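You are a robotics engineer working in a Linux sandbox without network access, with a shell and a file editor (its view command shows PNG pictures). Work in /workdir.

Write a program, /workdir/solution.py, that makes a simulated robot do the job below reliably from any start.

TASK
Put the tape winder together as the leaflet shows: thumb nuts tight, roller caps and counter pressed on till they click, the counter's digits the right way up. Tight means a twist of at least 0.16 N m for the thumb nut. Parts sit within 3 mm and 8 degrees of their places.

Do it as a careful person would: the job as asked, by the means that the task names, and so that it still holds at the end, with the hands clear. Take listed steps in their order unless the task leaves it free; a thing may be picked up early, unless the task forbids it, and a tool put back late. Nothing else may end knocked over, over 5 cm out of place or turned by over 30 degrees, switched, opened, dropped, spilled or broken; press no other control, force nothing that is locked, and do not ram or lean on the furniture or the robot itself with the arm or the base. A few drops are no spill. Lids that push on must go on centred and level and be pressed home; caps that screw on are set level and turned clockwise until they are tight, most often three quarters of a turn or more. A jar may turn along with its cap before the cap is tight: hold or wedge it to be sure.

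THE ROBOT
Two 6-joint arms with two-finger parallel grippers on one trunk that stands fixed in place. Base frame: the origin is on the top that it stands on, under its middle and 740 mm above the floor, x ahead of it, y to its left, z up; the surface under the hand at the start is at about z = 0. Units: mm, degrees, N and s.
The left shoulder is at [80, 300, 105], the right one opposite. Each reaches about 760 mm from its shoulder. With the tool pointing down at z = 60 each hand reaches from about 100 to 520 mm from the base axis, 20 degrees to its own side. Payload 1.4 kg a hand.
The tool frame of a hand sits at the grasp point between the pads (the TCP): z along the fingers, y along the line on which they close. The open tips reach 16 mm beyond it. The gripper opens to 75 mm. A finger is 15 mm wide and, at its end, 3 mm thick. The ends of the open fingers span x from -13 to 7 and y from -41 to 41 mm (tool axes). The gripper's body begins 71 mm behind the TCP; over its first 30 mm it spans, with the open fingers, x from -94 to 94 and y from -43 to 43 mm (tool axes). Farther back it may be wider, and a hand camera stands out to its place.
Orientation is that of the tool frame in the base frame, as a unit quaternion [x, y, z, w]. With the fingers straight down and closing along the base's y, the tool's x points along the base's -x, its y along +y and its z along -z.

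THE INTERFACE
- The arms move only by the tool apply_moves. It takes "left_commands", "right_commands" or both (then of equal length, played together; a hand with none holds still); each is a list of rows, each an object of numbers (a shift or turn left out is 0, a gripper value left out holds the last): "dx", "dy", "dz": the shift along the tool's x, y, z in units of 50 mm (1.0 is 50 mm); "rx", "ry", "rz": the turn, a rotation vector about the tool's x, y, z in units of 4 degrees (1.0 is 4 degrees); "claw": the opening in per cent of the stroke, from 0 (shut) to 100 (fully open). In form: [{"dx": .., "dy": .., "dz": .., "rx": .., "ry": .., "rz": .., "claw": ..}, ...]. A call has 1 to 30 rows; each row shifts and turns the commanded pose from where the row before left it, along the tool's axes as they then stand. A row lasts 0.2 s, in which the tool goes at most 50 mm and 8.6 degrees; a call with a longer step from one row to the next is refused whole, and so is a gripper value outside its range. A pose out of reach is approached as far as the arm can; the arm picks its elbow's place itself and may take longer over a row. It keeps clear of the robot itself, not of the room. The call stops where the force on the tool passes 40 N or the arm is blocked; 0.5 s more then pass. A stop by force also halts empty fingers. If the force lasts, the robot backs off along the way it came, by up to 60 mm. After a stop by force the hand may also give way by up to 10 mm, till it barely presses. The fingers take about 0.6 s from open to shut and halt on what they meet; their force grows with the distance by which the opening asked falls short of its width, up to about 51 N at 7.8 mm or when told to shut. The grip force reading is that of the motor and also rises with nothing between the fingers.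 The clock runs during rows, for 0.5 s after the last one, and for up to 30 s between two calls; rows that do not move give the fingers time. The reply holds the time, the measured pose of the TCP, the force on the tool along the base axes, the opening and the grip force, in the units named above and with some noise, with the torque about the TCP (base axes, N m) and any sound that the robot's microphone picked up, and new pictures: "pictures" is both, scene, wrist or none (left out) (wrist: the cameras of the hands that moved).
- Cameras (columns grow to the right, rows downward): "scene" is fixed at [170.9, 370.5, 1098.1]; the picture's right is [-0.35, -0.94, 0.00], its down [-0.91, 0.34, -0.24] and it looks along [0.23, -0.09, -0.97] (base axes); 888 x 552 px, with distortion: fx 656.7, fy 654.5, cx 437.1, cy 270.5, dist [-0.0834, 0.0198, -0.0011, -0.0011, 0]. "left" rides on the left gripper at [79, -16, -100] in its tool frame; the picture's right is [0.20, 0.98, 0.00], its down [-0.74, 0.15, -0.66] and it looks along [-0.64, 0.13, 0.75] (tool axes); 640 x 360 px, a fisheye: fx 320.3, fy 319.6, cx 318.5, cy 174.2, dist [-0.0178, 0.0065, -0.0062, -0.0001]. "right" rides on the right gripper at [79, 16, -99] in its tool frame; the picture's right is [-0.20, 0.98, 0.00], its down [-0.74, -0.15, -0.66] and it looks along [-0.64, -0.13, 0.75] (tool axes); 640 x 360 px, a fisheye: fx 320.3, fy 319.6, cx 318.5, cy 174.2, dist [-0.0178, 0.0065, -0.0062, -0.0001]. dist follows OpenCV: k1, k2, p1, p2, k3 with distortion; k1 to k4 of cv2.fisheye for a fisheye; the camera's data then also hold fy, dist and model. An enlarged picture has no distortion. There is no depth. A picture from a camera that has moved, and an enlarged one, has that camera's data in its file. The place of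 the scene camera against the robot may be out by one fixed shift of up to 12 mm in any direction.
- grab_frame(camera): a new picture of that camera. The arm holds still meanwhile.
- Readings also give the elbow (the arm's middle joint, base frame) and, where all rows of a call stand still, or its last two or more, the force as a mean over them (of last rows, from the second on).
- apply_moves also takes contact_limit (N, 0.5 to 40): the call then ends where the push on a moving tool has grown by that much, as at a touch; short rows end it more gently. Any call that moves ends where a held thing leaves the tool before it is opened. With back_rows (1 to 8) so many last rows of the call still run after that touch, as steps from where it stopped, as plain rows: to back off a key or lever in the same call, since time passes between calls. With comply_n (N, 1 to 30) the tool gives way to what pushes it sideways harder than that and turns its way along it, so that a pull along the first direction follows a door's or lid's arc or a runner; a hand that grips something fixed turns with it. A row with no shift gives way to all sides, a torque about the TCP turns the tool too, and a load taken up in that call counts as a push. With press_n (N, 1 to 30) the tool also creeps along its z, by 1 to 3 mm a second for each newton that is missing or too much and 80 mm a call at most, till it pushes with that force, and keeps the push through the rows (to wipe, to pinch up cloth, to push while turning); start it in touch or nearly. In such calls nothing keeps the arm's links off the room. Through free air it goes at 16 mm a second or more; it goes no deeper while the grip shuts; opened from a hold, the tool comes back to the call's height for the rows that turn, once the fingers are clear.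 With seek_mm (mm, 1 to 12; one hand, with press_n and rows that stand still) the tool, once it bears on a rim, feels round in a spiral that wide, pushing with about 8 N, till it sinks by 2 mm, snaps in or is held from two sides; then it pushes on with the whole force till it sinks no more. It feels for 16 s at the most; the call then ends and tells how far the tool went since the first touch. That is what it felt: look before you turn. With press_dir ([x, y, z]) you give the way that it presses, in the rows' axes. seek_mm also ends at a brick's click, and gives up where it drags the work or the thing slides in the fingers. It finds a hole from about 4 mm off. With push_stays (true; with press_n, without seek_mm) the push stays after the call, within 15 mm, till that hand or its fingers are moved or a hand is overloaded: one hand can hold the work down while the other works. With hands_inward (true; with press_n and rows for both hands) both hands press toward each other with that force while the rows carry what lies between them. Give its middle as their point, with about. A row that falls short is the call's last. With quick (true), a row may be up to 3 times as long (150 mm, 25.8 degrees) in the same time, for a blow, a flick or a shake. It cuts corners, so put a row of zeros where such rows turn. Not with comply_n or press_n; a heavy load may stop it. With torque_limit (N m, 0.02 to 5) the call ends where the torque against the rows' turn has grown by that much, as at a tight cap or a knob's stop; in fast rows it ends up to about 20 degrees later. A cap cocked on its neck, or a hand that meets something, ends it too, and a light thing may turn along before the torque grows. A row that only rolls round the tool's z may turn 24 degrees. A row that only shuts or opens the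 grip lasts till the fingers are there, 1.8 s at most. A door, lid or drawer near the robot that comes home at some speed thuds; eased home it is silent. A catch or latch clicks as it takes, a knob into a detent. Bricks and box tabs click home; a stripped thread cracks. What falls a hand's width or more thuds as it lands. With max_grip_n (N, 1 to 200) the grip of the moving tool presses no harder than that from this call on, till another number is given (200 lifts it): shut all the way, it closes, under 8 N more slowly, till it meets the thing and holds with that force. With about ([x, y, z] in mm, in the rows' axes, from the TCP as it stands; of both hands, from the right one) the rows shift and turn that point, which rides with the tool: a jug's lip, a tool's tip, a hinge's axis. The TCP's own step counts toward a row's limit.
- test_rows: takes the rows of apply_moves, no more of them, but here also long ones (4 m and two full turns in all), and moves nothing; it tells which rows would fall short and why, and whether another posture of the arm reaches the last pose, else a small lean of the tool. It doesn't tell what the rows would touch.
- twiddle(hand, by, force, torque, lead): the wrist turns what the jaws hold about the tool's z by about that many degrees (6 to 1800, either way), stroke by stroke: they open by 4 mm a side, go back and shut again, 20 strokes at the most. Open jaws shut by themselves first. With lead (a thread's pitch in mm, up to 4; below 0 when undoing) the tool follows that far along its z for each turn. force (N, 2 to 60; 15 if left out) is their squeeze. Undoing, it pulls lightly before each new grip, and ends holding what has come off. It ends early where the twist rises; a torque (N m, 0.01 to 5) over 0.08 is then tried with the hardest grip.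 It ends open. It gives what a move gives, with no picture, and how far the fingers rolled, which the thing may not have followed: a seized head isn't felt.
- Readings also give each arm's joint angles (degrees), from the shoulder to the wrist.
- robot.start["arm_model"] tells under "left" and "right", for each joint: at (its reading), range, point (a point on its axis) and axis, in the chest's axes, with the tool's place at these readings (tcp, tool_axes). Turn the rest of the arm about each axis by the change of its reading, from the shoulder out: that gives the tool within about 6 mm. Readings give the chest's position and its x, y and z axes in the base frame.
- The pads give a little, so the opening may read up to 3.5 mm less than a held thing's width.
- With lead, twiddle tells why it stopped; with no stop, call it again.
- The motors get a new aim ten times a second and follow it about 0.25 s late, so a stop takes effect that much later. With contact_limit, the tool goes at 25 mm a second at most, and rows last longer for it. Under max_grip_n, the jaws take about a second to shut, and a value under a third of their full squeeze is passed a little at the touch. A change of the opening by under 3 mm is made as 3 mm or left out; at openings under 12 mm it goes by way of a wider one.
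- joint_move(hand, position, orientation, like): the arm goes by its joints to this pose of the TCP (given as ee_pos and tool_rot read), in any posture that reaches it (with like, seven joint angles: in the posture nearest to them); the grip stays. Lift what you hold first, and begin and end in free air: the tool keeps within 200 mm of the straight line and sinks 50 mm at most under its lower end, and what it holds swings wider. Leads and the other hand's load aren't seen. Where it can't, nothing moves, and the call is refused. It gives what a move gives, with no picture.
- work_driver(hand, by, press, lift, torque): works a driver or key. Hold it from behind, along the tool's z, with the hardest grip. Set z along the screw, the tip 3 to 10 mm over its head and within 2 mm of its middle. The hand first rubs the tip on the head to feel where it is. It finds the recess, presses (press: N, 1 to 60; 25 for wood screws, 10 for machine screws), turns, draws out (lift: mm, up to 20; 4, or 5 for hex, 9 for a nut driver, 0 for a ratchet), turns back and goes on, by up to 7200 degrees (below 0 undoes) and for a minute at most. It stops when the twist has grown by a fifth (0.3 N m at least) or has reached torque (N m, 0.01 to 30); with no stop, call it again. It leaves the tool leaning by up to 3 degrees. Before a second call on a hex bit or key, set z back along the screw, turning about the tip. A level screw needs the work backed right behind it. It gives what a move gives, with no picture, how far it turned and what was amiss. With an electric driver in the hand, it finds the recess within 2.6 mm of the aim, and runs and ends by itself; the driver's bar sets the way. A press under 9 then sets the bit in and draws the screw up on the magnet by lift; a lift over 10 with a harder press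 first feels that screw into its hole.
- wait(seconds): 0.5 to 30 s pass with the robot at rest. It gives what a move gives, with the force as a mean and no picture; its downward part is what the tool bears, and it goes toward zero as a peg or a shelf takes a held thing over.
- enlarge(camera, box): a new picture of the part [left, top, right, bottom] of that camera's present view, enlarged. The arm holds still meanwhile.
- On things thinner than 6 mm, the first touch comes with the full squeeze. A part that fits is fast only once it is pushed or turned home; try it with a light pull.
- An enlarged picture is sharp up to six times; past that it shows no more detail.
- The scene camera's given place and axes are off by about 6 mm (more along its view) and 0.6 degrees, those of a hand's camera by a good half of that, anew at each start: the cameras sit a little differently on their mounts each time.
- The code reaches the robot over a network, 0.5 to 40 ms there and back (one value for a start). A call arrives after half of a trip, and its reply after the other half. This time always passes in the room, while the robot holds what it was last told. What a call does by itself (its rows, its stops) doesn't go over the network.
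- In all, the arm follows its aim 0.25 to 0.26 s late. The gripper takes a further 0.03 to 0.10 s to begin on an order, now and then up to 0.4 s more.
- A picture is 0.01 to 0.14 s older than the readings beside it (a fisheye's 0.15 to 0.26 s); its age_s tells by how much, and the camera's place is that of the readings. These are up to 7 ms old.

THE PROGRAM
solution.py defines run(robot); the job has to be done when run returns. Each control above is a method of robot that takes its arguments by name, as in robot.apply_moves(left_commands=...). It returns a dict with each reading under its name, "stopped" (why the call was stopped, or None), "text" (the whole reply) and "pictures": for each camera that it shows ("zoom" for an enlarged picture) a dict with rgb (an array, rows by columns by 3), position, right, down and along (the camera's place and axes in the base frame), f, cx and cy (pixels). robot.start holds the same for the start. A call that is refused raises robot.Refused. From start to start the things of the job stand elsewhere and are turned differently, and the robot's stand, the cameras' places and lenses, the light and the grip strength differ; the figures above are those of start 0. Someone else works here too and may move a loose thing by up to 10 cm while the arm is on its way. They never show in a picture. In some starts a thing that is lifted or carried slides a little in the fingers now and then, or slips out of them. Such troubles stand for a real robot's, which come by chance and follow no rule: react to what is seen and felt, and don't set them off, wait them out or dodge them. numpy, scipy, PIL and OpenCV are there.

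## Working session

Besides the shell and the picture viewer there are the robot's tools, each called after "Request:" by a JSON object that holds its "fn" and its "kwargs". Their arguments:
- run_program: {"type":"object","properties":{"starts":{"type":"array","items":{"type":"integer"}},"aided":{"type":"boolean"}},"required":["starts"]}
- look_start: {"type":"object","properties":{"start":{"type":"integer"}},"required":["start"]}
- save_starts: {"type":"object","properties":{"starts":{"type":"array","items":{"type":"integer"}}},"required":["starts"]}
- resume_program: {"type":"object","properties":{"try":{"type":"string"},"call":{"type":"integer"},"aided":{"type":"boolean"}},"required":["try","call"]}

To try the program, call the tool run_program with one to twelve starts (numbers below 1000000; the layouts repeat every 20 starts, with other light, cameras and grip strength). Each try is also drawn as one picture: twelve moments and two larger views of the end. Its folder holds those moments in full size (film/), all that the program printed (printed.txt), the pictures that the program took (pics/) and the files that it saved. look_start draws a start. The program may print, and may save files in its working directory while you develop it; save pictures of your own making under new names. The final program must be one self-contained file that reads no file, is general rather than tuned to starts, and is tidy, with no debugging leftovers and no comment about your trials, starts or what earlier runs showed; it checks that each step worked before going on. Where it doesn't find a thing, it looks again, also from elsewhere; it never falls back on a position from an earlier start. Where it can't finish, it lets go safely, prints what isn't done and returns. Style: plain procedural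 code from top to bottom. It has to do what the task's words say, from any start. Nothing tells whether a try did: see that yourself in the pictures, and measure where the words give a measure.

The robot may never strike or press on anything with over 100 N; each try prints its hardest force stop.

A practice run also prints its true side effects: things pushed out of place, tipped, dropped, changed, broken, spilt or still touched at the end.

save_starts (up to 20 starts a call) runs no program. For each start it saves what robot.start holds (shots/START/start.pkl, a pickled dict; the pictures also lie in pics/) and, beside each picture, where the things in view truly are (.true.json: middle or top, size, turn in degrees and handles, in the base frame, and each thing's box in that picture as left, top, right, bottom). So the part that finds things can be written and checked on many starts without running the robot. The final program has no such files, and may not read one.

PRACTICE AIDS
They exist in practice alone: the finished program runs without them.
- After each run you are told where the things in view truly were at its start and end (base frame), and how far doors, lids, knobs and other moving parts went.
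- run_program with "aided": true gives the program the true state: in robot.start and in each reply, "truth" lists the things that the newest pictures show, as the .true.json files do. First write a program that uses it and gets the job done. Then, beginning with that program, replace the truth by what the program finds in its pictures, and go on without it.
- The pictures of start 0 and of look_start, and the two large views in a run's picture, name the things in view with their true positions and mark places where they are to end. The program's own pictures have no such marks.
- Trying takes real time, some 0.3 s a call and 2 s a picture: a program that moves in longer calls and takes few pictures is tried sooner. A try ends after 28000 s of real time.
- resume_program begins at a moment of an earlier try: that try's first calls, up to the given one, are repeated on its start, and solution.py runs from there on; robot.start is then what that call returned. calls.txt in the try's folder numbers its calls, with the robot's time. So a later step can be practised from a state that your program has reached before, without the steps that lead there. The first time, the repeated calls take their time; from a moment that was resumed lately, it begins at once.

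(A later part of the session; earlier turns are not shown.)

View /workdir/pics/s.png

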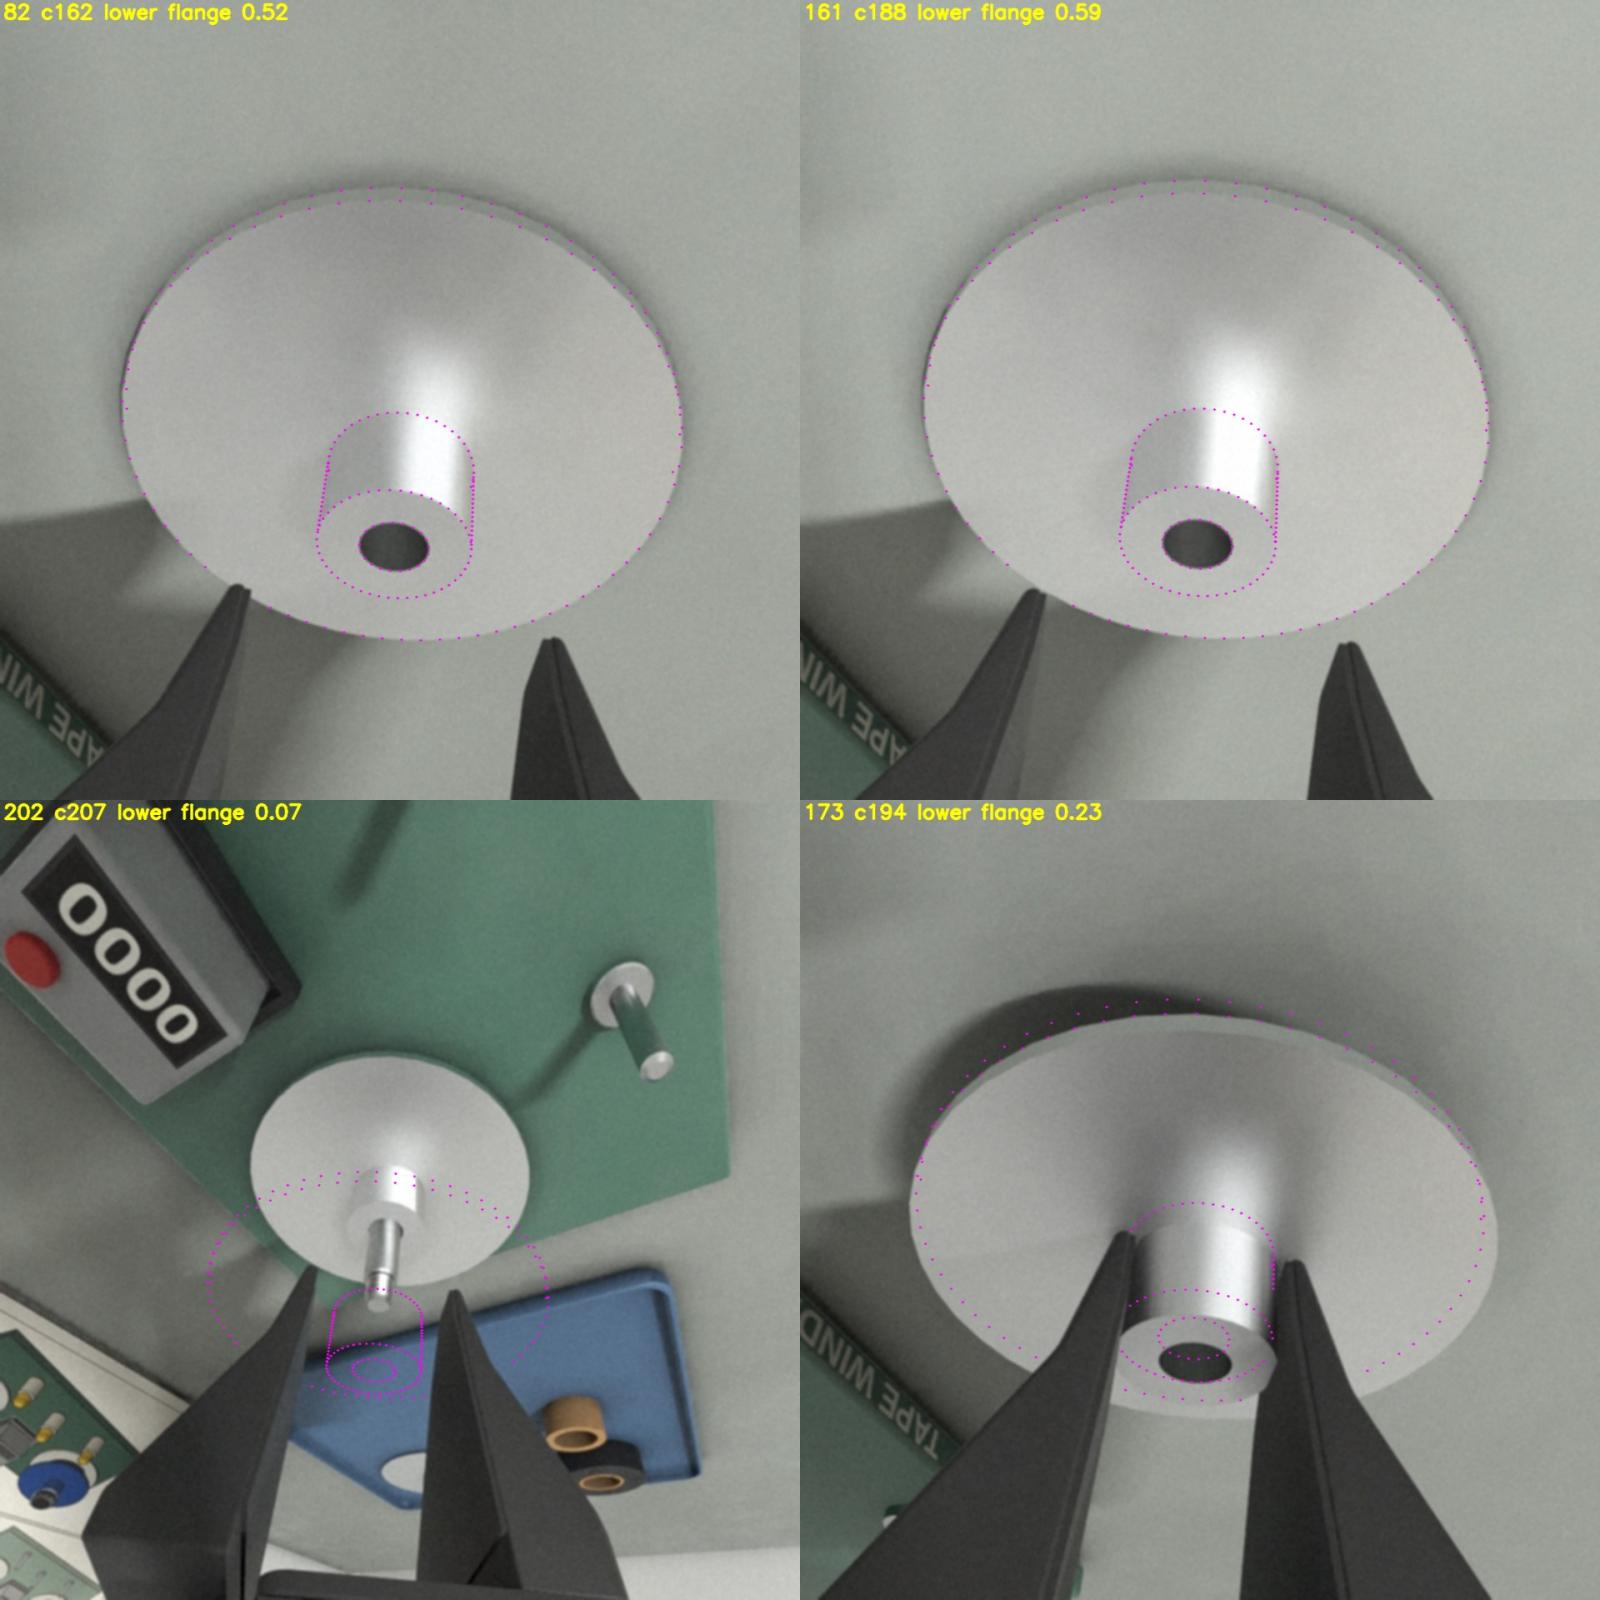

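```bash
cd /workdir && cat b.sh && wc -l src/*.py && cat src/p1.py src/p2.py
```

```text
cd /workdir; cat src/p?.py src/$1.py src/dbg.py > solution.py
    57 src/dbg.py
   365 src/p1.py
   376 src/p2.py
   165 src/p3.py
   205 src/p4.py
   147 src/p5.py
   334 src/p6.py
    82 src/p7.py
   222 src/p8.py
     4 src/t0.py
     8 src/t1.py
    27 src/t10.py
    22 src/t11.py
     7 src/t12.py
    17 src/t13.py
    28 src/t14.py
    11 src/t15.py
    11 src/t16.py
    23 src/t17.py
    22 src/t18.py
    15 src/t2.py
    34 src/t3.py
    24 src/t4.py
    27 src/t5.py
    21 src/t6.py
    25 src/t7.py
    27 src/t8.py
    15 src/t9.py
  2321 total
"""Puts the tape winder together with the left arm, guided by its hand camera.

Poses are 4x4 matrices in the robot's base frame; lengths are in mm, angles in degrees.
"""
from functools import lru_cache
from types import SimpleNamespace

import cv2
import numpy as np
from scipy.optimize import least_squares
from scipy.spatial import ConvexHull
from scipy.spatial.transform import Rotation

S = SimpleNamespace()


class Trouble(Exception):
    """A step did not work."""


class Stop(Trouble):
    """The robot ended a move early."""


def note(*words):
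    pass


# ---------------------------------------------------------------- poses

def shift(x, y, z):
    T = np.eye(4)
    T[:3, 3] = x, y, z
    return T


def turn(axis, angle):
    c, s = np.cos(np.radians(angle)), np.sin(np.radians(angle))
    i, j = (axis + 1) % 3, (axis + 2) % 3
    T = np.eye(4)
    T[i, i], T[i, j], T[j, i], T[j, j] = c, -s, s, c
    return T


def twist(x):
    T = shift(*x[:3])
    T[:3, :3] = cv2.Rodrigues(np.radians(np.array(x[3:], float)))[0]
    return T


def untwist(T):
    return np.r_[T[:3, 3], Rotation.from_matrix(T[:3, :3]).as_rotvec(degrees=True)]


def inv(T):
    return np.linalg.inv(T)


def apply(T, points):
    return np.asarray(points, float) @ T[:3, :3].T + T[:3, 3]


def wrap(angle):
    return (angle + 180) % 360 - 180


def angle_between(A, B):
    return np.linalg.norm(untwist(inv(A) @ B)[3:])


def heading(v):
    return np.degrees(np.arctan2(v[1], v[0]))


def lean(T):
    return np.degrees(np.arccos(np.clip(T[2, 2], -1, 1)))


def upright(T):
    return shift(*T[:3, 3]) @ turn(2, heading(T[:3, 0]))


def apart(A, B):
    return np.hypot(*(A[:2, 3] - B[:2, 3]))


# ---------------------------------------------------------------- the arm's model

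SHOULDER = np.array([60, 300, 105.1])
DOWN = np.diag([-1.0, 1, -1, 1])
JOINT_ZERO = np.array([0, 0, 90, 90, 90, 0])
JOINT_LOW = np.array([-140, -80, 24, -80, 10, -112])
JOINT_HIGH = np.array([140, 110, 168, 79, 170, 112])
LINKS = [shift(*SHOULDER), shift(20, 0, 0), shift(0, 0, 264), shift(245, 0, 60), shift(0, 0, -74), np.eye(4)]
AXES = [(2, -1), (1, 1), (1, 1), (1, 1), (0, 1), (2, 1)]
FLANGE_TO_TOOL = shift(-44, 0, -166.3) @ DOWN
CAMERA_CORNERS = [(x, y, z) for x, z in ((95, -84), (63, -113), (111, -103), (79, -132)) for y in (-42, 10)]
BODY_CORNERS = [(x, y, z) for x in (-94, 10) for y in (-45, 45) for z in (-71, -130)]
MASSES = [(1, 1.4, (0, 0, 132)), (2, 1.0, (122, 0, 30)), (2, 0.6, (245, 0, 60)), (5, 1.2, (-6, 0, -46))]


def link_poses(q):
    T, poses = np.eye(4), []
    for link, (axis, sign), angle in zip(LINKS, AXES, q - JOINT_ZERO):
        T = T @ link @ turn(axis, sign * angle)
        poses.append(T)
    return poses


def forward(q):
    return link_poses(q)[-1] @ FLANGE_TO_TOOL


def inverse(T):
    """The joint angles for a pose of the tool, or None if it is too far."""
    wrist = T @ inv(FLANGE_TO_TOOL)
    q1 = -heading(wrist[:3, 3] - SHOULDER)
    wrist = turn(2, q1) @ shift(*-SHOULDER) @ wrist
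    pitch = np.degrees(np.arctan2(wrist[0, 2], wrist[2, 2]))
    q5 = np.degrees(np.arcsin(np.clip(-wrist[1, 2], -1, 1)))
    q6 = np.degrees(np.arctan2(wrist[1, 0], wrist[1, 1]))
    x, _, z = wrist[:3, 3] - (20, 0, 0) + 74 * turn(1, pitch)[:3, 2]
    span, upper, fore = np.hypot(x, z), 264, np.hypot(245, 60)
    if not 50 < span < upper + fore:
        return None
    q2 = np.degrees(np.arctan2(x, z) - np.arccos((upper**2 + span**2 - fore**2) / (2 * upper * span)))
    q3 = 180 - np.degrees(np.arccos((upper**2 + fore**2 - span**2) / (2 * upper * fore)) + np.arctan2(245, 60))
    return np.array([q1, q2, q3, pitch - q2 - q3, q5, q6]) + JOINT_ZERO


def joint_torques(q, pushes):
    """The torques (N m) on the joints from forces (N) at points on the links."""
    poses, torques = link_poses(q), np.zeros(6)
    axes = np.array([sign * T[:3, axis] for T, (axis, sign) in zip(poses, AXES)])
    origins = np.array([T[:3, 3] for T in poses])
    for link, force, point in pushes:
        moments = np.cross(apply(poses[link], point) - origins, force) / 1000
        torques[:link + 1] += (moments * axes).sum(1)[:link + 1]
    return torques


def weights(q):
    return joint_torques(q, [(link, (0, 0, -9.81 * mass), point) for link, mass, point in MASSES])


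def true_pose(q):
    """Where the tool truly is at these joint readings."""
    return S.origin @ forward(q + S.offset + S.flex * weights(q))


def readings_for(T):
    """The joint readings at which the tool is truly at T, or None if that would stretch the elbow, bend the wrist to
    its stop or bring the camera too near the arm's own foot."""
    for P in (T, inv(S.origin) @ T):
        q = inverse(P)
        if q is None or (q < JOINT_LOW).any() or (q > JOINT_HIGH).any():
            return None
    q = q - S.offset - S.flex * weights(q - S.offset - S.flex * weights(q))
    clear = all(radius(corner) > (102 if corner[2] < 45 else 64) or corner[2] > 170
                for corner in apply(forward(q), CAMERA_CORNERS))
    return q if clear and q[2] > JOINT_LOW[2] + 3 and q[3] < JOINT_HIGH[3] + 2 else None


def hand_pose(point, yaw, tilt, side=0):
    """The tool at a point, facing along yaw, with its fingers tilted that way from straight down."""
    return shift(*point) @ turn(2, yaw) @ turn(0, side) @ turn(1, -tilt) @ DOWN


def bearing(point):
    return heading(point[:2] - SHOULDER[:2])


def radius(point):
    return np.hypot(*(point[:2] - SHOULDER[:2]))


def polar(angle, distance, z):
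    return np.array([SHOULDER[0] + distance * np.cos(np.radians(angle)),
                     SHOULDER[1] + distance * np.sin(np.radians(angle)), z])


# ---------------------------------------------------------------- shapes

def ring(x, y, z, r):
    """Points along an edge, each with the edge's direction."""
    count = int(np.clip(4 * r, 16, 72))
    a = np.arange(count) * 2 * np.pi / count
    return np.c_[x + r * np.cos(a), y + r * np.sin(a), np.full(count, z), -np.sin(a), np.cos(a), np.zeros(count)]


def line(p, q, count):
    p, q = np.array(p, float), np.array(q, float)
    along = (np.arange(count)[:, None] + 1) / (count + 1)
    return np.c_[p + along * (q - p), np.tile((q - p) / np.linalg.norm(q - p), (count, 1))]


def rectangle(x, y, z, half_x, half_y, count):
    c = [(x + i * half_x, y + j * half_y, z) for i, j in ((-1, -1), (1, -1), (1, 1), (-1, 1))]
    return np.vstack([line(c[i - 1], c[i], count) for i in range(4)])


def solid(points):
    """The planes round the convex hull of the points."""
    return np.unique(ConvexHull(points).equations.round(5), axis=0)


def box(x, y, half_x, half_y, z0, z1):
    return solid([(x + i * half_x, y + j * half_y, z) for i in (-1, 1) for j in (-1, 1) for z in (z0, z1)])


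def shape(edges=(), rods=(), solids=()):
    """A shape has sharp edges, round rods whose outline depends on the view, and solids that hide things."""
    return SimpleNamespace(edges=list(edges), rods=list(rods), solids=list(solids))


def rod(p, q, r, count):
    return np.c_[line(p, q, count), np.full(count, r)]


def post(x, y, r, z0, z1):
    return rod((x, y, z0), (x, y, z1), r, int(min(z1 - z0, 16)))


def turned(profile, x=0, y=0, skip=None):
    """A round shape from the (radius, height) corners of its profile, from the bottom up."""
    form = shape([ring(x, y, z, r) for i, (r, z) in enumerate(profile) if i != skip])
    a = np.arange(20) * np.pi / 10
    for (r0, z0), (r1, z1) in zip(profile, profile[1:]):
        if z1 > z0:
            form.solids.append(solid([(x + r * np.cos(t), y + r * np.sin(t), z)
                                      for r, z in ((r0, z0), (r1, z1)) for t in a]))
        if r0 == r1 and z1 > z0 + 4:
            form.rods.append(post(x, y, r0, z0, z1))
    return form


def rounded_box(half_x, half_y, height, r, count):
    corners = np.array([(i * (half_x - r), j * (half_y - r), z) for i in (-1, 1) for j in (-1, 1) for z in (r, height - r)])
    ways = np.array([(i, j, k) for i in (-1, 0, 1) for j in (-1, 0, 1) for k in (-1, 0, 1) if i or j or k])
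    ways = ways / np.linalg.norm(ways, axis=1, keepdims=True)
    planes = np.c_[ways, -(corners @ ways.T).max(0) - r]
    rods = [rod(p, q, r, count) for p in corners for q in corners if (q >= p).all() and (q - p > 15).sum() == (q > p).sum() == 1]
    return shape([], rods, [planes])


def outline(form, eye):
    """All edges of a shape, with the sides of its rods as seen from the eye."""
    edges = list(form.edges)
    if form.rods:
        points, along, r = np.hsplit(np.vstack(form.rods), [3, 6])
        to_eye = np.cross(np.cross(along, eye - points), along)
        distance = np.maximum(np.linalg.norm(to_eye, axis=1, keepdims=True), r)
        aside = np.cross(along, to_eye) * np.sqrt(1 - (r / distance)**2)
        edges += [np.c_[points + r / distance * (to_eye * r / distance + side * aside), along] for side in (-1, 1)]
    return np.vstack(edges)


def outer_points(form):
    return outline(form, np.array([600, 400, 800]))[:, :3]


def hidden(points, eye, solids, grow):
    """Which points lie behind one of the solids, grown by a margin, as seen from the eye."""
    result = np.zeros(len(points), bool)
    for planes in solids:
        a = points @ planes[:, :3].T + planes[:, 3] - grow
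        b = planes[:, :3] @ eye + planes[:, 3] - grow
        t = a / np.where(a == b, 1e-9, a - b)
        enter = np.where(a > 0, np.where(b > 0, 2, t), 0).max(1)
        leave = np.where(b > 0, t, 1).min(1)
        result |= leave > enter
    return result


def distance_to(points, solids):
    """A lower bound of each point's distance from the solids."""
    return np.min([(points @ planes[:, :3].T + planes[:, 3]).max(1) for planes in solids], axis=0)


SPINDLES = [(-86, 20), (86, 20)]
PINS = [(-62, -58), (0, -40), (62, -58)]
SOCKET = (0, 31)
KNOB = (37, 0)


def base_shape():
    form = rounded_box(135, 80, 14, 2.7, 36)
    for x, y in SPINDLES:
        form.edges += [ring(x, y, 17.1, 13.85), ring(x, y, 57.5, 5), ring(x, y, 67.1, 3)]
        form.rods += [post(x, y, 5, 19, 56), post(x, y, 4, 60, 66)]
        form.solids += turned([(5, 14), (5, 57.5), (4, 57.5), (4, 66.5)], x, y).solids
    for x, y in PINS:
        form.edges += [ring(x, y, 17.1, 6.9), ring(x, y, 51.9, 1.8)]
        form.rods += [post(x, y, 3, 19, 41), post(x, y, 3, 42, 50.5)]
        form.solids += turned([(3, 14), (3, 51)], x, y).solids
    for z in (14, 21.85):
        form.edges += [rectangle(*SOCKET, z, 24.55, 20.85, 10), rectangle(*SOCKET, z, 20.5, 16.8, 10)]
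    for side in (-1, 1):
        form.solids += [box(side * 22.5, SOCKET[1], 2, 20.85, 13, 21.85),
                        box(0, SOCKET[1] + side * 18.8, 24.5, 2.05, 13, 21.85)]
    return form


@lru_cache(64)
def finger_shape(gap):
    """The two fingers in the tool's frame."""
    corners = np.array([(7, 0, 16), (7.25, 2.8, 17.2), (7.5, 7.7, -11.1), (7.7, 25, -53), (-5.8, 0, 16),
                        (-43.6, 1.8, -27.6), (-5.8, 2.8, 17.2), (-30, 7.7, -11.1), (7.5, 1, -11.1),
                        (7.7, 3, -53), (-62, 3, -53), (-62, 25, -53), (-30, 1, -11.1)])
    form = shape()
    for side in (-1, 1):
        c = corners * (1, side, 1) + (0, side * gap / 2, 0)
        form.edges += [line(c[1], c[2], 14), line(c[2], c[3], 16), line(c[0], c[1], 3)]
        if gap > (30 if side > 0 else 60):
            form.edges += [line(c[4], c[5], 16), line(c[0], c[4], 6)]
        form.solids += [solid(c[[0, 1, 2, 4, 6, 7, 8, 12]]), solid(c[[2, 3, 5, 7, 8, 9, 10, 11, 12]])]
    return form


def counter_shape():
    form = rounded_box(20, 16, 34.1, 2.3, 20)
    form.edges += [rectangle(0, -6.5, 34.2, 17.1, 7.5, 16), ring(10.1, 8.5, 34.1, 4.1)]
    form.solids += turned([(4.1, 33), (4.1, 36.5)], 10.1, 8.5).solids
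    return form


def flange_shape(height):
    return turned([(5.4, 0), (45, 0), (45, 3), (12, 3), (12, height), (5.4, height)])


def crank_shape():
    form, knob = flange_shape(16), turned([(5, 3), (5, 14), (3, 16)], *KNOB)
    return shape(form.edges + knob.edges, form.rods + knob.rods, form.solids + knob.solids)


def kind(form, reach, height, grip_z, squeeze, colour, patch, leans, keyed=False):
    """A kind of part: how far it spreads and how high it is, at what height and how hard the fingertips take it,
    its colour at a patch of points on its upper side, how far it may lean after a fall, and whether it matters which
    way it faces."""
    return SimpleNamespace(form=form, reach=reach, height=height, grip_z=grip_z, squeeze=squeeze,
                           colour=np.array(colour, float), patch=patch[:, :3], leans=leans, keyed=keyed)


KINDS = {
    'counter': kind(counter_shape(), 26, 37, 14, 40, (150, 150, 148), rectangle(-6, 9, 33, 9, 3, 5),
                    (18, 90, 180), True),
    'lower flange': kind(flange_shape(20), 45, 20, 6.5, 30, (155, 155, 150), ring(0, 0, 3, 38), (8, 16, 26)),
    'full roll': kind(turned([(12.65, 0), (29, 0), (29, 20), (14.55, 20), (12.65, 20)]), 29, 20, 6, 20, (42, 42, 42),
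                      ring(0, 0, 20, 23), (12, 25, 90)),
    'empty core': kind(turned([(12.6, 0), (17, 0), (17, 20), (12.6, 20)]), 17, 20, 5, 10, (165, 115, 70), ring(0, 0, 19, 15),
                       (22, 90)),
    'upper flange': kind(flange_shape(16), 45, 16, 5.5, 30, (35, 70, 150), ring(0, 0, 3, 30), (8, 16, 26)),
    'crank flange': kind(crank_shape(), 45, 16, 5.5, 30, (160, 35, 30), ring(0, 0, 3, 26), (8, 16, 26), True),
    'thumb nut': kind(turned([(4, 0), (8.2, 0), (8.2, 6.9), (15, 6.9), (15, 16), (13, 18)]), 15, 18, 6, 35, (48, 48, 48),
                      ring(0, 0, 16, 9), (22, 45, 90, 180)),
    'guide roller': kind(turned([(3.43, 0), (10, 0), (10, 24), (3.43, 24)]), 10, 24, 7, 20, (205, 205, 195), ring(0, 0, 23, 7),
                         (45, 90)),
    'roller cap': kind(turned([(3, 0.63), (7.8, 0.63), (8, 1.5), (8, 12), (6, 14)], skip=2), 8, 14, 3, 35, (205, 170, 35),
                       ring(0, 0, 13, 4), (45, 90, 180)),
}
BASE = base_shape()
PLATE_COLOUR, TRAY_COLOURS = np.array([72.0, 105, 85]), np.array([(67.0, 98, 114), (146, 148, 108)])
TRAY_FLOOR, RIM_HEIGHT, PLATE_HEIGHT = 4, 12, 14
THREAD_PITCH, TIGHT = 1.25, 0.4


# ---------------------------------------------------------------- moving

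FRICTION = np.array([0.3, 0.6, 0.45, 0.55, 0.45, 0.4])
SAG = np.array([0, 0, 0.27, 0, 0, 0])
BACKLASH = np.array([0.17, 0.09, 0.02, 0.02, 0.07, 0.05])
STIFFNESS = np.array([1.4, 1.4, 1.4, 0.175, 0.175, 0.175])
< truncated lines 404-444 >
...'])
        if 'out of reach' in S.reply['text']:
            S.aim = S.q
            anchor()
            raise Trouble('the arm fell short')


def steer(goals, step=25, pause=True, push=None, **options):
    """Takes the joints through the goals, leading each by its sag and friction, and by what it needs for the
    fingertips to push with a force."""
    aims, last = [], S.q
    for goal in goals:
        ways, last = goal - last, goal
        aim = goal - SAG + (FRICTION + BACKLASH) * np.clip(ways / 0.25, -1, 1)
        aims += [aim if push is None else aim + lead_for(goal, push, (0, 0, 16))] * (1 + pause)
    command(aims + aims[-1:] * (not pause), step, **options)


def anchor():
    """Gives the commanded pose anew, since rows are relative and stops shift it."""
    T = forward(S.aim)
    try:
        take_in(S.robot.joint_move(hand='left', position=T[:3, 3].tolist(), like=np.insert(S.aim, 2, 0).tolist(),
                                   orientation=Rotation.from_matrix(T[:3, :3]).as_quat().tolist()))
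        S.command = T
    except S.robot.Refused:
        note('REFUSED')
        pass


def lead_for(q, force, point):
    """How far the soft joints must be led for a point of the tool to push with a force."""
    return joint_torques(q, [(5, force, apply(FLANGE_TO_TOOL, point))]) / STIFFNESS


def set_claw(gap, force=200):
    """Opens or shuts the fingers to a gap."""
    row = {'claw': float(np.clip(gap / 75 * 100, 0, 100))}
    take_in(S.robot.apply_moves(left_commands=[row, {'dx': 0}], max_grip_n=force))


def need(T):
    q = readings_for(T)
    if q is None:
        raise Trouble('a place is out of reach')
    return q


def room_between(T, points, solids, thing):
    """How far a body at T, given by its outer points and its solids, stays from a thing."""
    to_thing = inv(thing.pose) @ T
    return min(distance_to(apply(to_thing, points), thing.form.solids).min(),
               distance_to(apply(inv(to_thing), outer_points(thing.form)[::2]), solids).min())


def headroom(points):
    """How far points stay above the trays' rims or, well away from the trays, above the table and what lies flat on it."""
    bare = len(S.trays) == 2 and all(np.abs(apply(inv(T), points)[:, :2]).max(1).min() > 145 for T in S.trays.values())
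    return points[:, 2].min() - (4 if bare else RIM_HEIGHT)


def clearance(T, gap, but=None):
    """How far the hand at T stays from the table and from the known things. The fingers, whose place is known
    better, may come closer."""
    corners, fingers = np.array(CAMERA_CORNERS + BODY_CORNERS), finger_shape(round(gap))
    room = headroom(apply(T, corners))
    for thing in S.things:
        if thing is not S.held and thing is not but:
            if apart(thing.pose, T) < thing.reach + 190:
                room = min(room, room_between(T, corners, HAND_SOLIDS, thing))
            if apart(thing.pose, T) < thing.reach + 100:
                room = min(room, 3 * room_between(T, outer_points(fingers), fingers.solids, thing))
    return room


def way_clearance(T):
    """How far the hand at T and what it holds stay from everything."""
    room = clearance(T, S.gap)
    if S.held:
        pose, points = T @ S.grip, outer_points(S.held.form)[::2]
        room = min([room, headroom(apply(pose, points))] +
                   [room_between(pose, points, S.held.form.solids, thing) for thing in S.things
                    if thing is not S.held and apart(thing.pose, pose) < thing.reach + 90])
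    return room


def raised(T, z):
    """The readings for T lifted to a height, and drawn in or tilted as far as that needs."""
    angle, distance = bearing(T[:3, 3]), radius(T[:3, 3])
    attitude = turn(2, -angle) @ shift(*-T[:3, 3]) @ T
    for inward, tilt in DETOURS:
        place = shift(*polar(angle, distance - inward, max(z, T[2, 3])))
        q = readings_for(place @ turn(2, angle) @ turn(1, -tilt) @ attitude)
        if q is not None:
            return q
    raise Trouble('the hand cannot rise there')


def rise(height):
    steer([raised(S.tool, S.tool[2, 3] + z) for z in np.linspace(0, height, int(height / 15) + 2)[1:]], pause=False)


def travel(T):
    """Moves the tool through free air to about T, over whatever is in the way."""
    goal = need(T)
    margin = min(22, way_clearance(S.tool) - 1, way_clearance(T) - 1)
    for z in (None, 70, 90, 110, 130, 160, 200):
        stops = [S.q] + [raised(P, z) for P in (S.tool, T) if z and P[2, 3] < z] + [goal]
        way = [q for a, b in zip(stops, stops[1:]) for q in np.linspace(a, b, int(np.abs(b - a).max() / 2.5) + 2)[1:]]
        if all(way_clearance(true_pose(q)) > margin for q in way):
            break
    steer(stops[1:])
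    anchor()


# ---------------------------------------------------------------- seeing

def project(picture, points):
    """The pixels of points that are given in the base frame."""
    x, y, z = np.moveaxis(apply(picture.view, points), -1, 0)
    if picture.dist is None:
        scale = 1 / np.maximum(z, 1e-3)
    else:
        r = np.hypot(x, y) + 1e-9
        angle = np.arctan2(r, z)
        scale = angle * np.polyval(np.r_[picture.dist[::-1], 1], np.minimum(angle**2, 1.7)) / r
    return np.stack([picture.fx * x * scale + picture.cx, picture.fy * y * scale + picture.cy], -1)


def sample(image, pixels):
    flat = pixels.reshape(-1, 2).astype(np.float32)
    grid = np.resize(flat, (len(flat) // 1000 + 1, 1000, 2))
    values = cv2.remap(image, grid, None, cv2.INTER_LINEAR, borderMode=cv2.BORDER_REPLICATE)
    return values.reshape(-1, image.shape[2])[:len(flat)].reshape(pixels.shape[:-1] + (-1,))


def in_frame(picture, pixels, margin=4):
    return ((pixels > margin) & (pixels < np.array(picture.image.shape[1::-1]) - 1 - margin)).all(-1)


def place_camera(picture, tool):
    picture.tool = tool
    picture.view = inv(tool @ S.mount)
    picture.eye = (tool @ S.mount)[:3, 3]
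    return picture


def as_picture(data):
    picture = SimpleNamespace(image=cv2.GaussianBlur(data['rgb'].astype(np.float32), (0, 0), 0.7),
                              fx=data['f'], fy=data.get('fy', data['f']), cx=data['cx'], cy=data['cy'],
                              dist=data.get('dist'), q=S.q, fingers=finger_shape(round(S.gap, 1)))
    return place_camera(picture, S.tool)


def box_picture(left, top, right, bottom):
    return as_picture(S.robot.enlarge(camera='left', box=[float(left), float(top), float(right), float(bottom)])
                      ['pictures']['zoom'])


def wide_picture():
    return box_picture(110, 0, 530, 150)


def close_picture(points, margin=12):
    """An enlarged picture that shows these points."""
    pixels = project(place_camera(S.lens, S.tool), points)
    middle = np.clip((pixels.min(0) + pixels.max(0)) / 2, (60, 30), (580, 330))
    half = np.clip(np.abs(pixels - middle).max(0) + margin, 45, 190)
    return box_picture(*np.maximum(middle - half, 0), *np.minimum(middle + half, (640, 360)))


def past_fingers(picture, points, margin):
    to_tool = inv(picture.tool)
    return ~hidden(apply(to_tool, points), apply(to_tool, picture.eye), picture.fingers.solids, margin)


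def unhidden(picture, points, but=None):
    """Which points are hidden neither by the fingers nor by a known thing."""
    free = past_fingers(picture, points, 0.3 if but is S.held else 1.5)
    for thing in S.things:
        pose = picture.tool @ S.grip if thing is S.held else thing.pose
        if thing is not but and np.linalg.norm(pose[:3, 3] - points.mean(0)) < 300:
            free &= ~hidden(apply(inv(pose), points), apply(inv(pose), picture.eye), thing.form.solids, 1.0)
    return free


def visible_edges(picture, thing, T):
    """A thing's edges that can be seen when it is at T. The base's include some of the parts that sit on it."""
    eye = apply(inv(T), picture.eye)
    edges = outline(thing.form, eye)
    edges = edges[in_frame(picture, project(picture, apply(T, edges[:, :3])))]
    edges = edges[~hidden(edges[:, :3], eye, thing.form.solids, -0.3)]
    edges = edges[unhidden(picture, apply(T, edges[:, :3]), thing)] if len(edges) else edges
    for part in S.things if thing is S.base else []:
        if part.seat is not None:
            more = visible_edges(picture, part, part.pose)[::2]
            edges = np.vstack([edges, np.c_[apply(part.seat, more[:, :3]), more[:, 3:] @ part.seat[:3, :3].T]])
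    return edges


def edge_pixels(picture, T, edges):
    """The pixels of edge points, and the unit normals of the edges there."""
    pixels = project(picture, apply(T, edges[..., :3]))
    along = project(picture, apply(T, edges[..., :3] + 0.05 * edges[..., 3:])) - pixels
    along /= np.linalg.norm(along, axis=-1, keepdims=True) + 1e-12
    return pixels, along[..., ::-1] * (1, -1)


def steps_across(picture, pixels, normals, reach):
    """Where the picture has steps along each normal, and how clear they are."""
    offsets = np.arange(-reach - 1, reach + 1.01, 0.5)
    grid = pixels[:, None] + offsets[:, None] * normals[:, None]
    sideways = (normals[:, ::-1] * (-1, 1))[:, None]
    colours = sum(sample(picture.image, grid + k * sideways) for k in (-1.2, 0, 1.2)) / 3
    change = colours[:, 2:] - colours[:, :-2]
    size = np.sqrt(change.mean(2)**2 + 3 * change.var(2))
    before, here, after = size[:, :-2], size[:, 1:-1], size[:, 2:]
    where = offsets[2:-2] + 0.25 * (before - after) / np.minimum(before - 2 * here + after, -1e-6)
    contrast = here / (0.03 * colours.mean(2)[:, 2:-2] + 1.2)
    peak = (here > before) & (here >= after)
    return peak * where, peak * contrast**2 / (contrast**2 + 2) * np.sqrt(np.minimum(contrast, 9))


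def fit_edges(pictures, edges_of, expected, spread, reaches, T):
    """The pose near the expected one at which a shape's edges lie on the pictures' edges, and the share that do."""
    share = 0
    for reach in reaches:
        views = []
        for picture in pictures:
            edges = edges_of(picture, T)
            if len(edges):
                pixels, normals = edge_pixels(picture, T, edges)
                steps = steps_across(picture, pixels, normals, int(np.ceil(1.5 * reach)))
                views.append((picture, edges[:, :3], pixels, normals, *steps))
        if sum(len(view[1]) for view in views) < 12:
            return T, 0
        for turn_number in range(4):
            sigma = max(0.6 * reach * 0.8**turn_number, 0.6)
            H = np.diag(1 / np.square(spread))
            b = -H @ untwist(inv(expected) @ T)
            nudged = [T] + [T @ twist(0.01 * unit) for unit in np.eye(6)]
            hits = []
            for picture, points, pixels, normals, where, clear in views:
                across = np.array([((project(picture, apply(P, points)) - pixels) * normals).sum(1) for P in nudged])
                J = (across[1:] - across[0]).T / 0.01
                misses = where - across[0][:, None]
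                merit = clear * np.exp(-0.5 * (misses / sigma)**2)
                best = np.arange(len(points)), merit.argmax(1)
                weight = np.minimum(merit[best], 1) / (1 + (misses[best] / (0.6 * sigma))**2) / (2 * sigma**2)
                H += J.T @ (J * weight[:, None])
                b += J.T @ (weight * misses[best])
                hits.append((np.abs(misses[best]) < max(1.2, 0.6 * reach)) & (clear[best] > 0.4))
            T = T @ twist(np.linalg.solve(H, b))
            share = np.concatenate(hits).mean()
    return T, share


def swing_onto_edges(picture, thing, T, span):
    """Moves a pose across the view, by up to span degrees, to where its edges agree best with the picture."""
    edges = visible_edges(picture, thing, T)
    if not len(edges):
        return T
    normals = edge_pixels(picture, T, edges)[1]
    ticks = np.linspace(-span, span, 25)
    swings = [inv(picture.view) @ turn(0, a) @ turn(1, b) @ picture.view @ T for a in ticks for b in ticks]
    pixels = np.array([project(picture, apply(P, edges[:, :3])) for P in swings])
    blur = np.clip(0.55 * picture.fx * np.radians(span / 12), 1.2, 4)
    agreement = sample(edge_directions(picture.image, blur), pixels) * -doubled(*normals.T)
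    return swings[(agreement.sum(-1) * in_frame(picture, pixels)).sum(-1).argmax()]


def fit_thing(picture, thing, expected, spread, slack):
    """Fits a thing whose edges may lie up to slack mm from where they are expected. A doubtful fit is tried again
    from the best place within that slack."""
    distance = np.linalg.norm(picture.eye - expected[:3, 3])
    scale = picture.fx / distance

    def fit(start, slack):
        first, last = np.clip(slack * scale, 3, 45), max(2, 0.45 * scale)
        reaches = np.geomspace(first, last, 3 + int(first > 4 * last) + int(first > 8 * last))
        return fit_edges([picture], lambda picture, T: visible_edges(picture, thing, T), expected, spread, reaches, start)

    best = fit(expected, slack)
    if best[1] < 0.85:
        other = fit(swing_onto_edges(picture, thing, expected, np.degrees(1.5 * slack / distance)), 0.5 * slack)
        best = other if other[1] > best[1] + 0.03 else best
    return best


def edge_directions(image, blur):
    """The direction of the edge at each pixel, as the cosine and sine of twice its angle; zero where there is none."""
    image = cv2.GaussianBlur(image, (0, 0), blur)
    gx, gy = cv2.Sobel(image, -1, 1, 0) / 8, cv2.Sobel(image, -1, 0, 1) / 8
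    floor = 3 * ((0.02 * image.mean(2) + 1) / blur)**2
    doubled = np.dstack([(gy * gy - gx * gx).sum(2), (-2 * gx * gy).sum(2)])
    return doubled / ((gx * gx + gy * gy).sum(2) + floor)[..., None]


def doubled(x, y):
    return np.stack([x * x - y * y, 2 * x * y], -1)


def colour_gap(colours, wanted):
    """How unlike the wanted colour these are, with little weight on brightness; under 1 is alike."""
    ratio = np.log((colours * S.balance + 12) / (wanted + 12))
    return np.hypot(ratio.std(-1) / (0.15 + 0.15 * np.log(wanted + 12).std()), ratio.mean(-1) / 0.6)


def view_from_above(picture, middle, half, z, step):
    """The picture laid out on a level plane round a middle: the plane's points, their colours, and which are seen."""
    ticks = np.arange(-half, half, step)
    points = np.stack(np.broadcast_arrays(middle[0] + ticks[None], middle[1] + ticks[:, None], z), -1)
    pixels = project(picture, points)
    return points, sample(picture.image, pixels), in_frame(picture, pixels)


def middle_of_view(picture):
    ray = inv(picture.view)[:3, :3] @ (0, -0.4, 1)
    return picture.eye - ray * picture.eye[2] / ray[2]


def correlate(image, points, values, step):
    """For each cell, the mean of the image at the points round it, times their values."""
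    cells = np.round(points[:, :2] / step).astype(int)
    half = np.abs(cells).max()
    kernel = np.zeros((2 * half + 1, 2 * half + 1), np.float32)
    np.add.at(kernel, (cells[:, 1] + half, cells[:, 0] + half), values / len(cells))
    return cv2.filter2D(image.astype(np.float32), -1, kernel, borderType=cv2.BORDER_CONSTANT)
```

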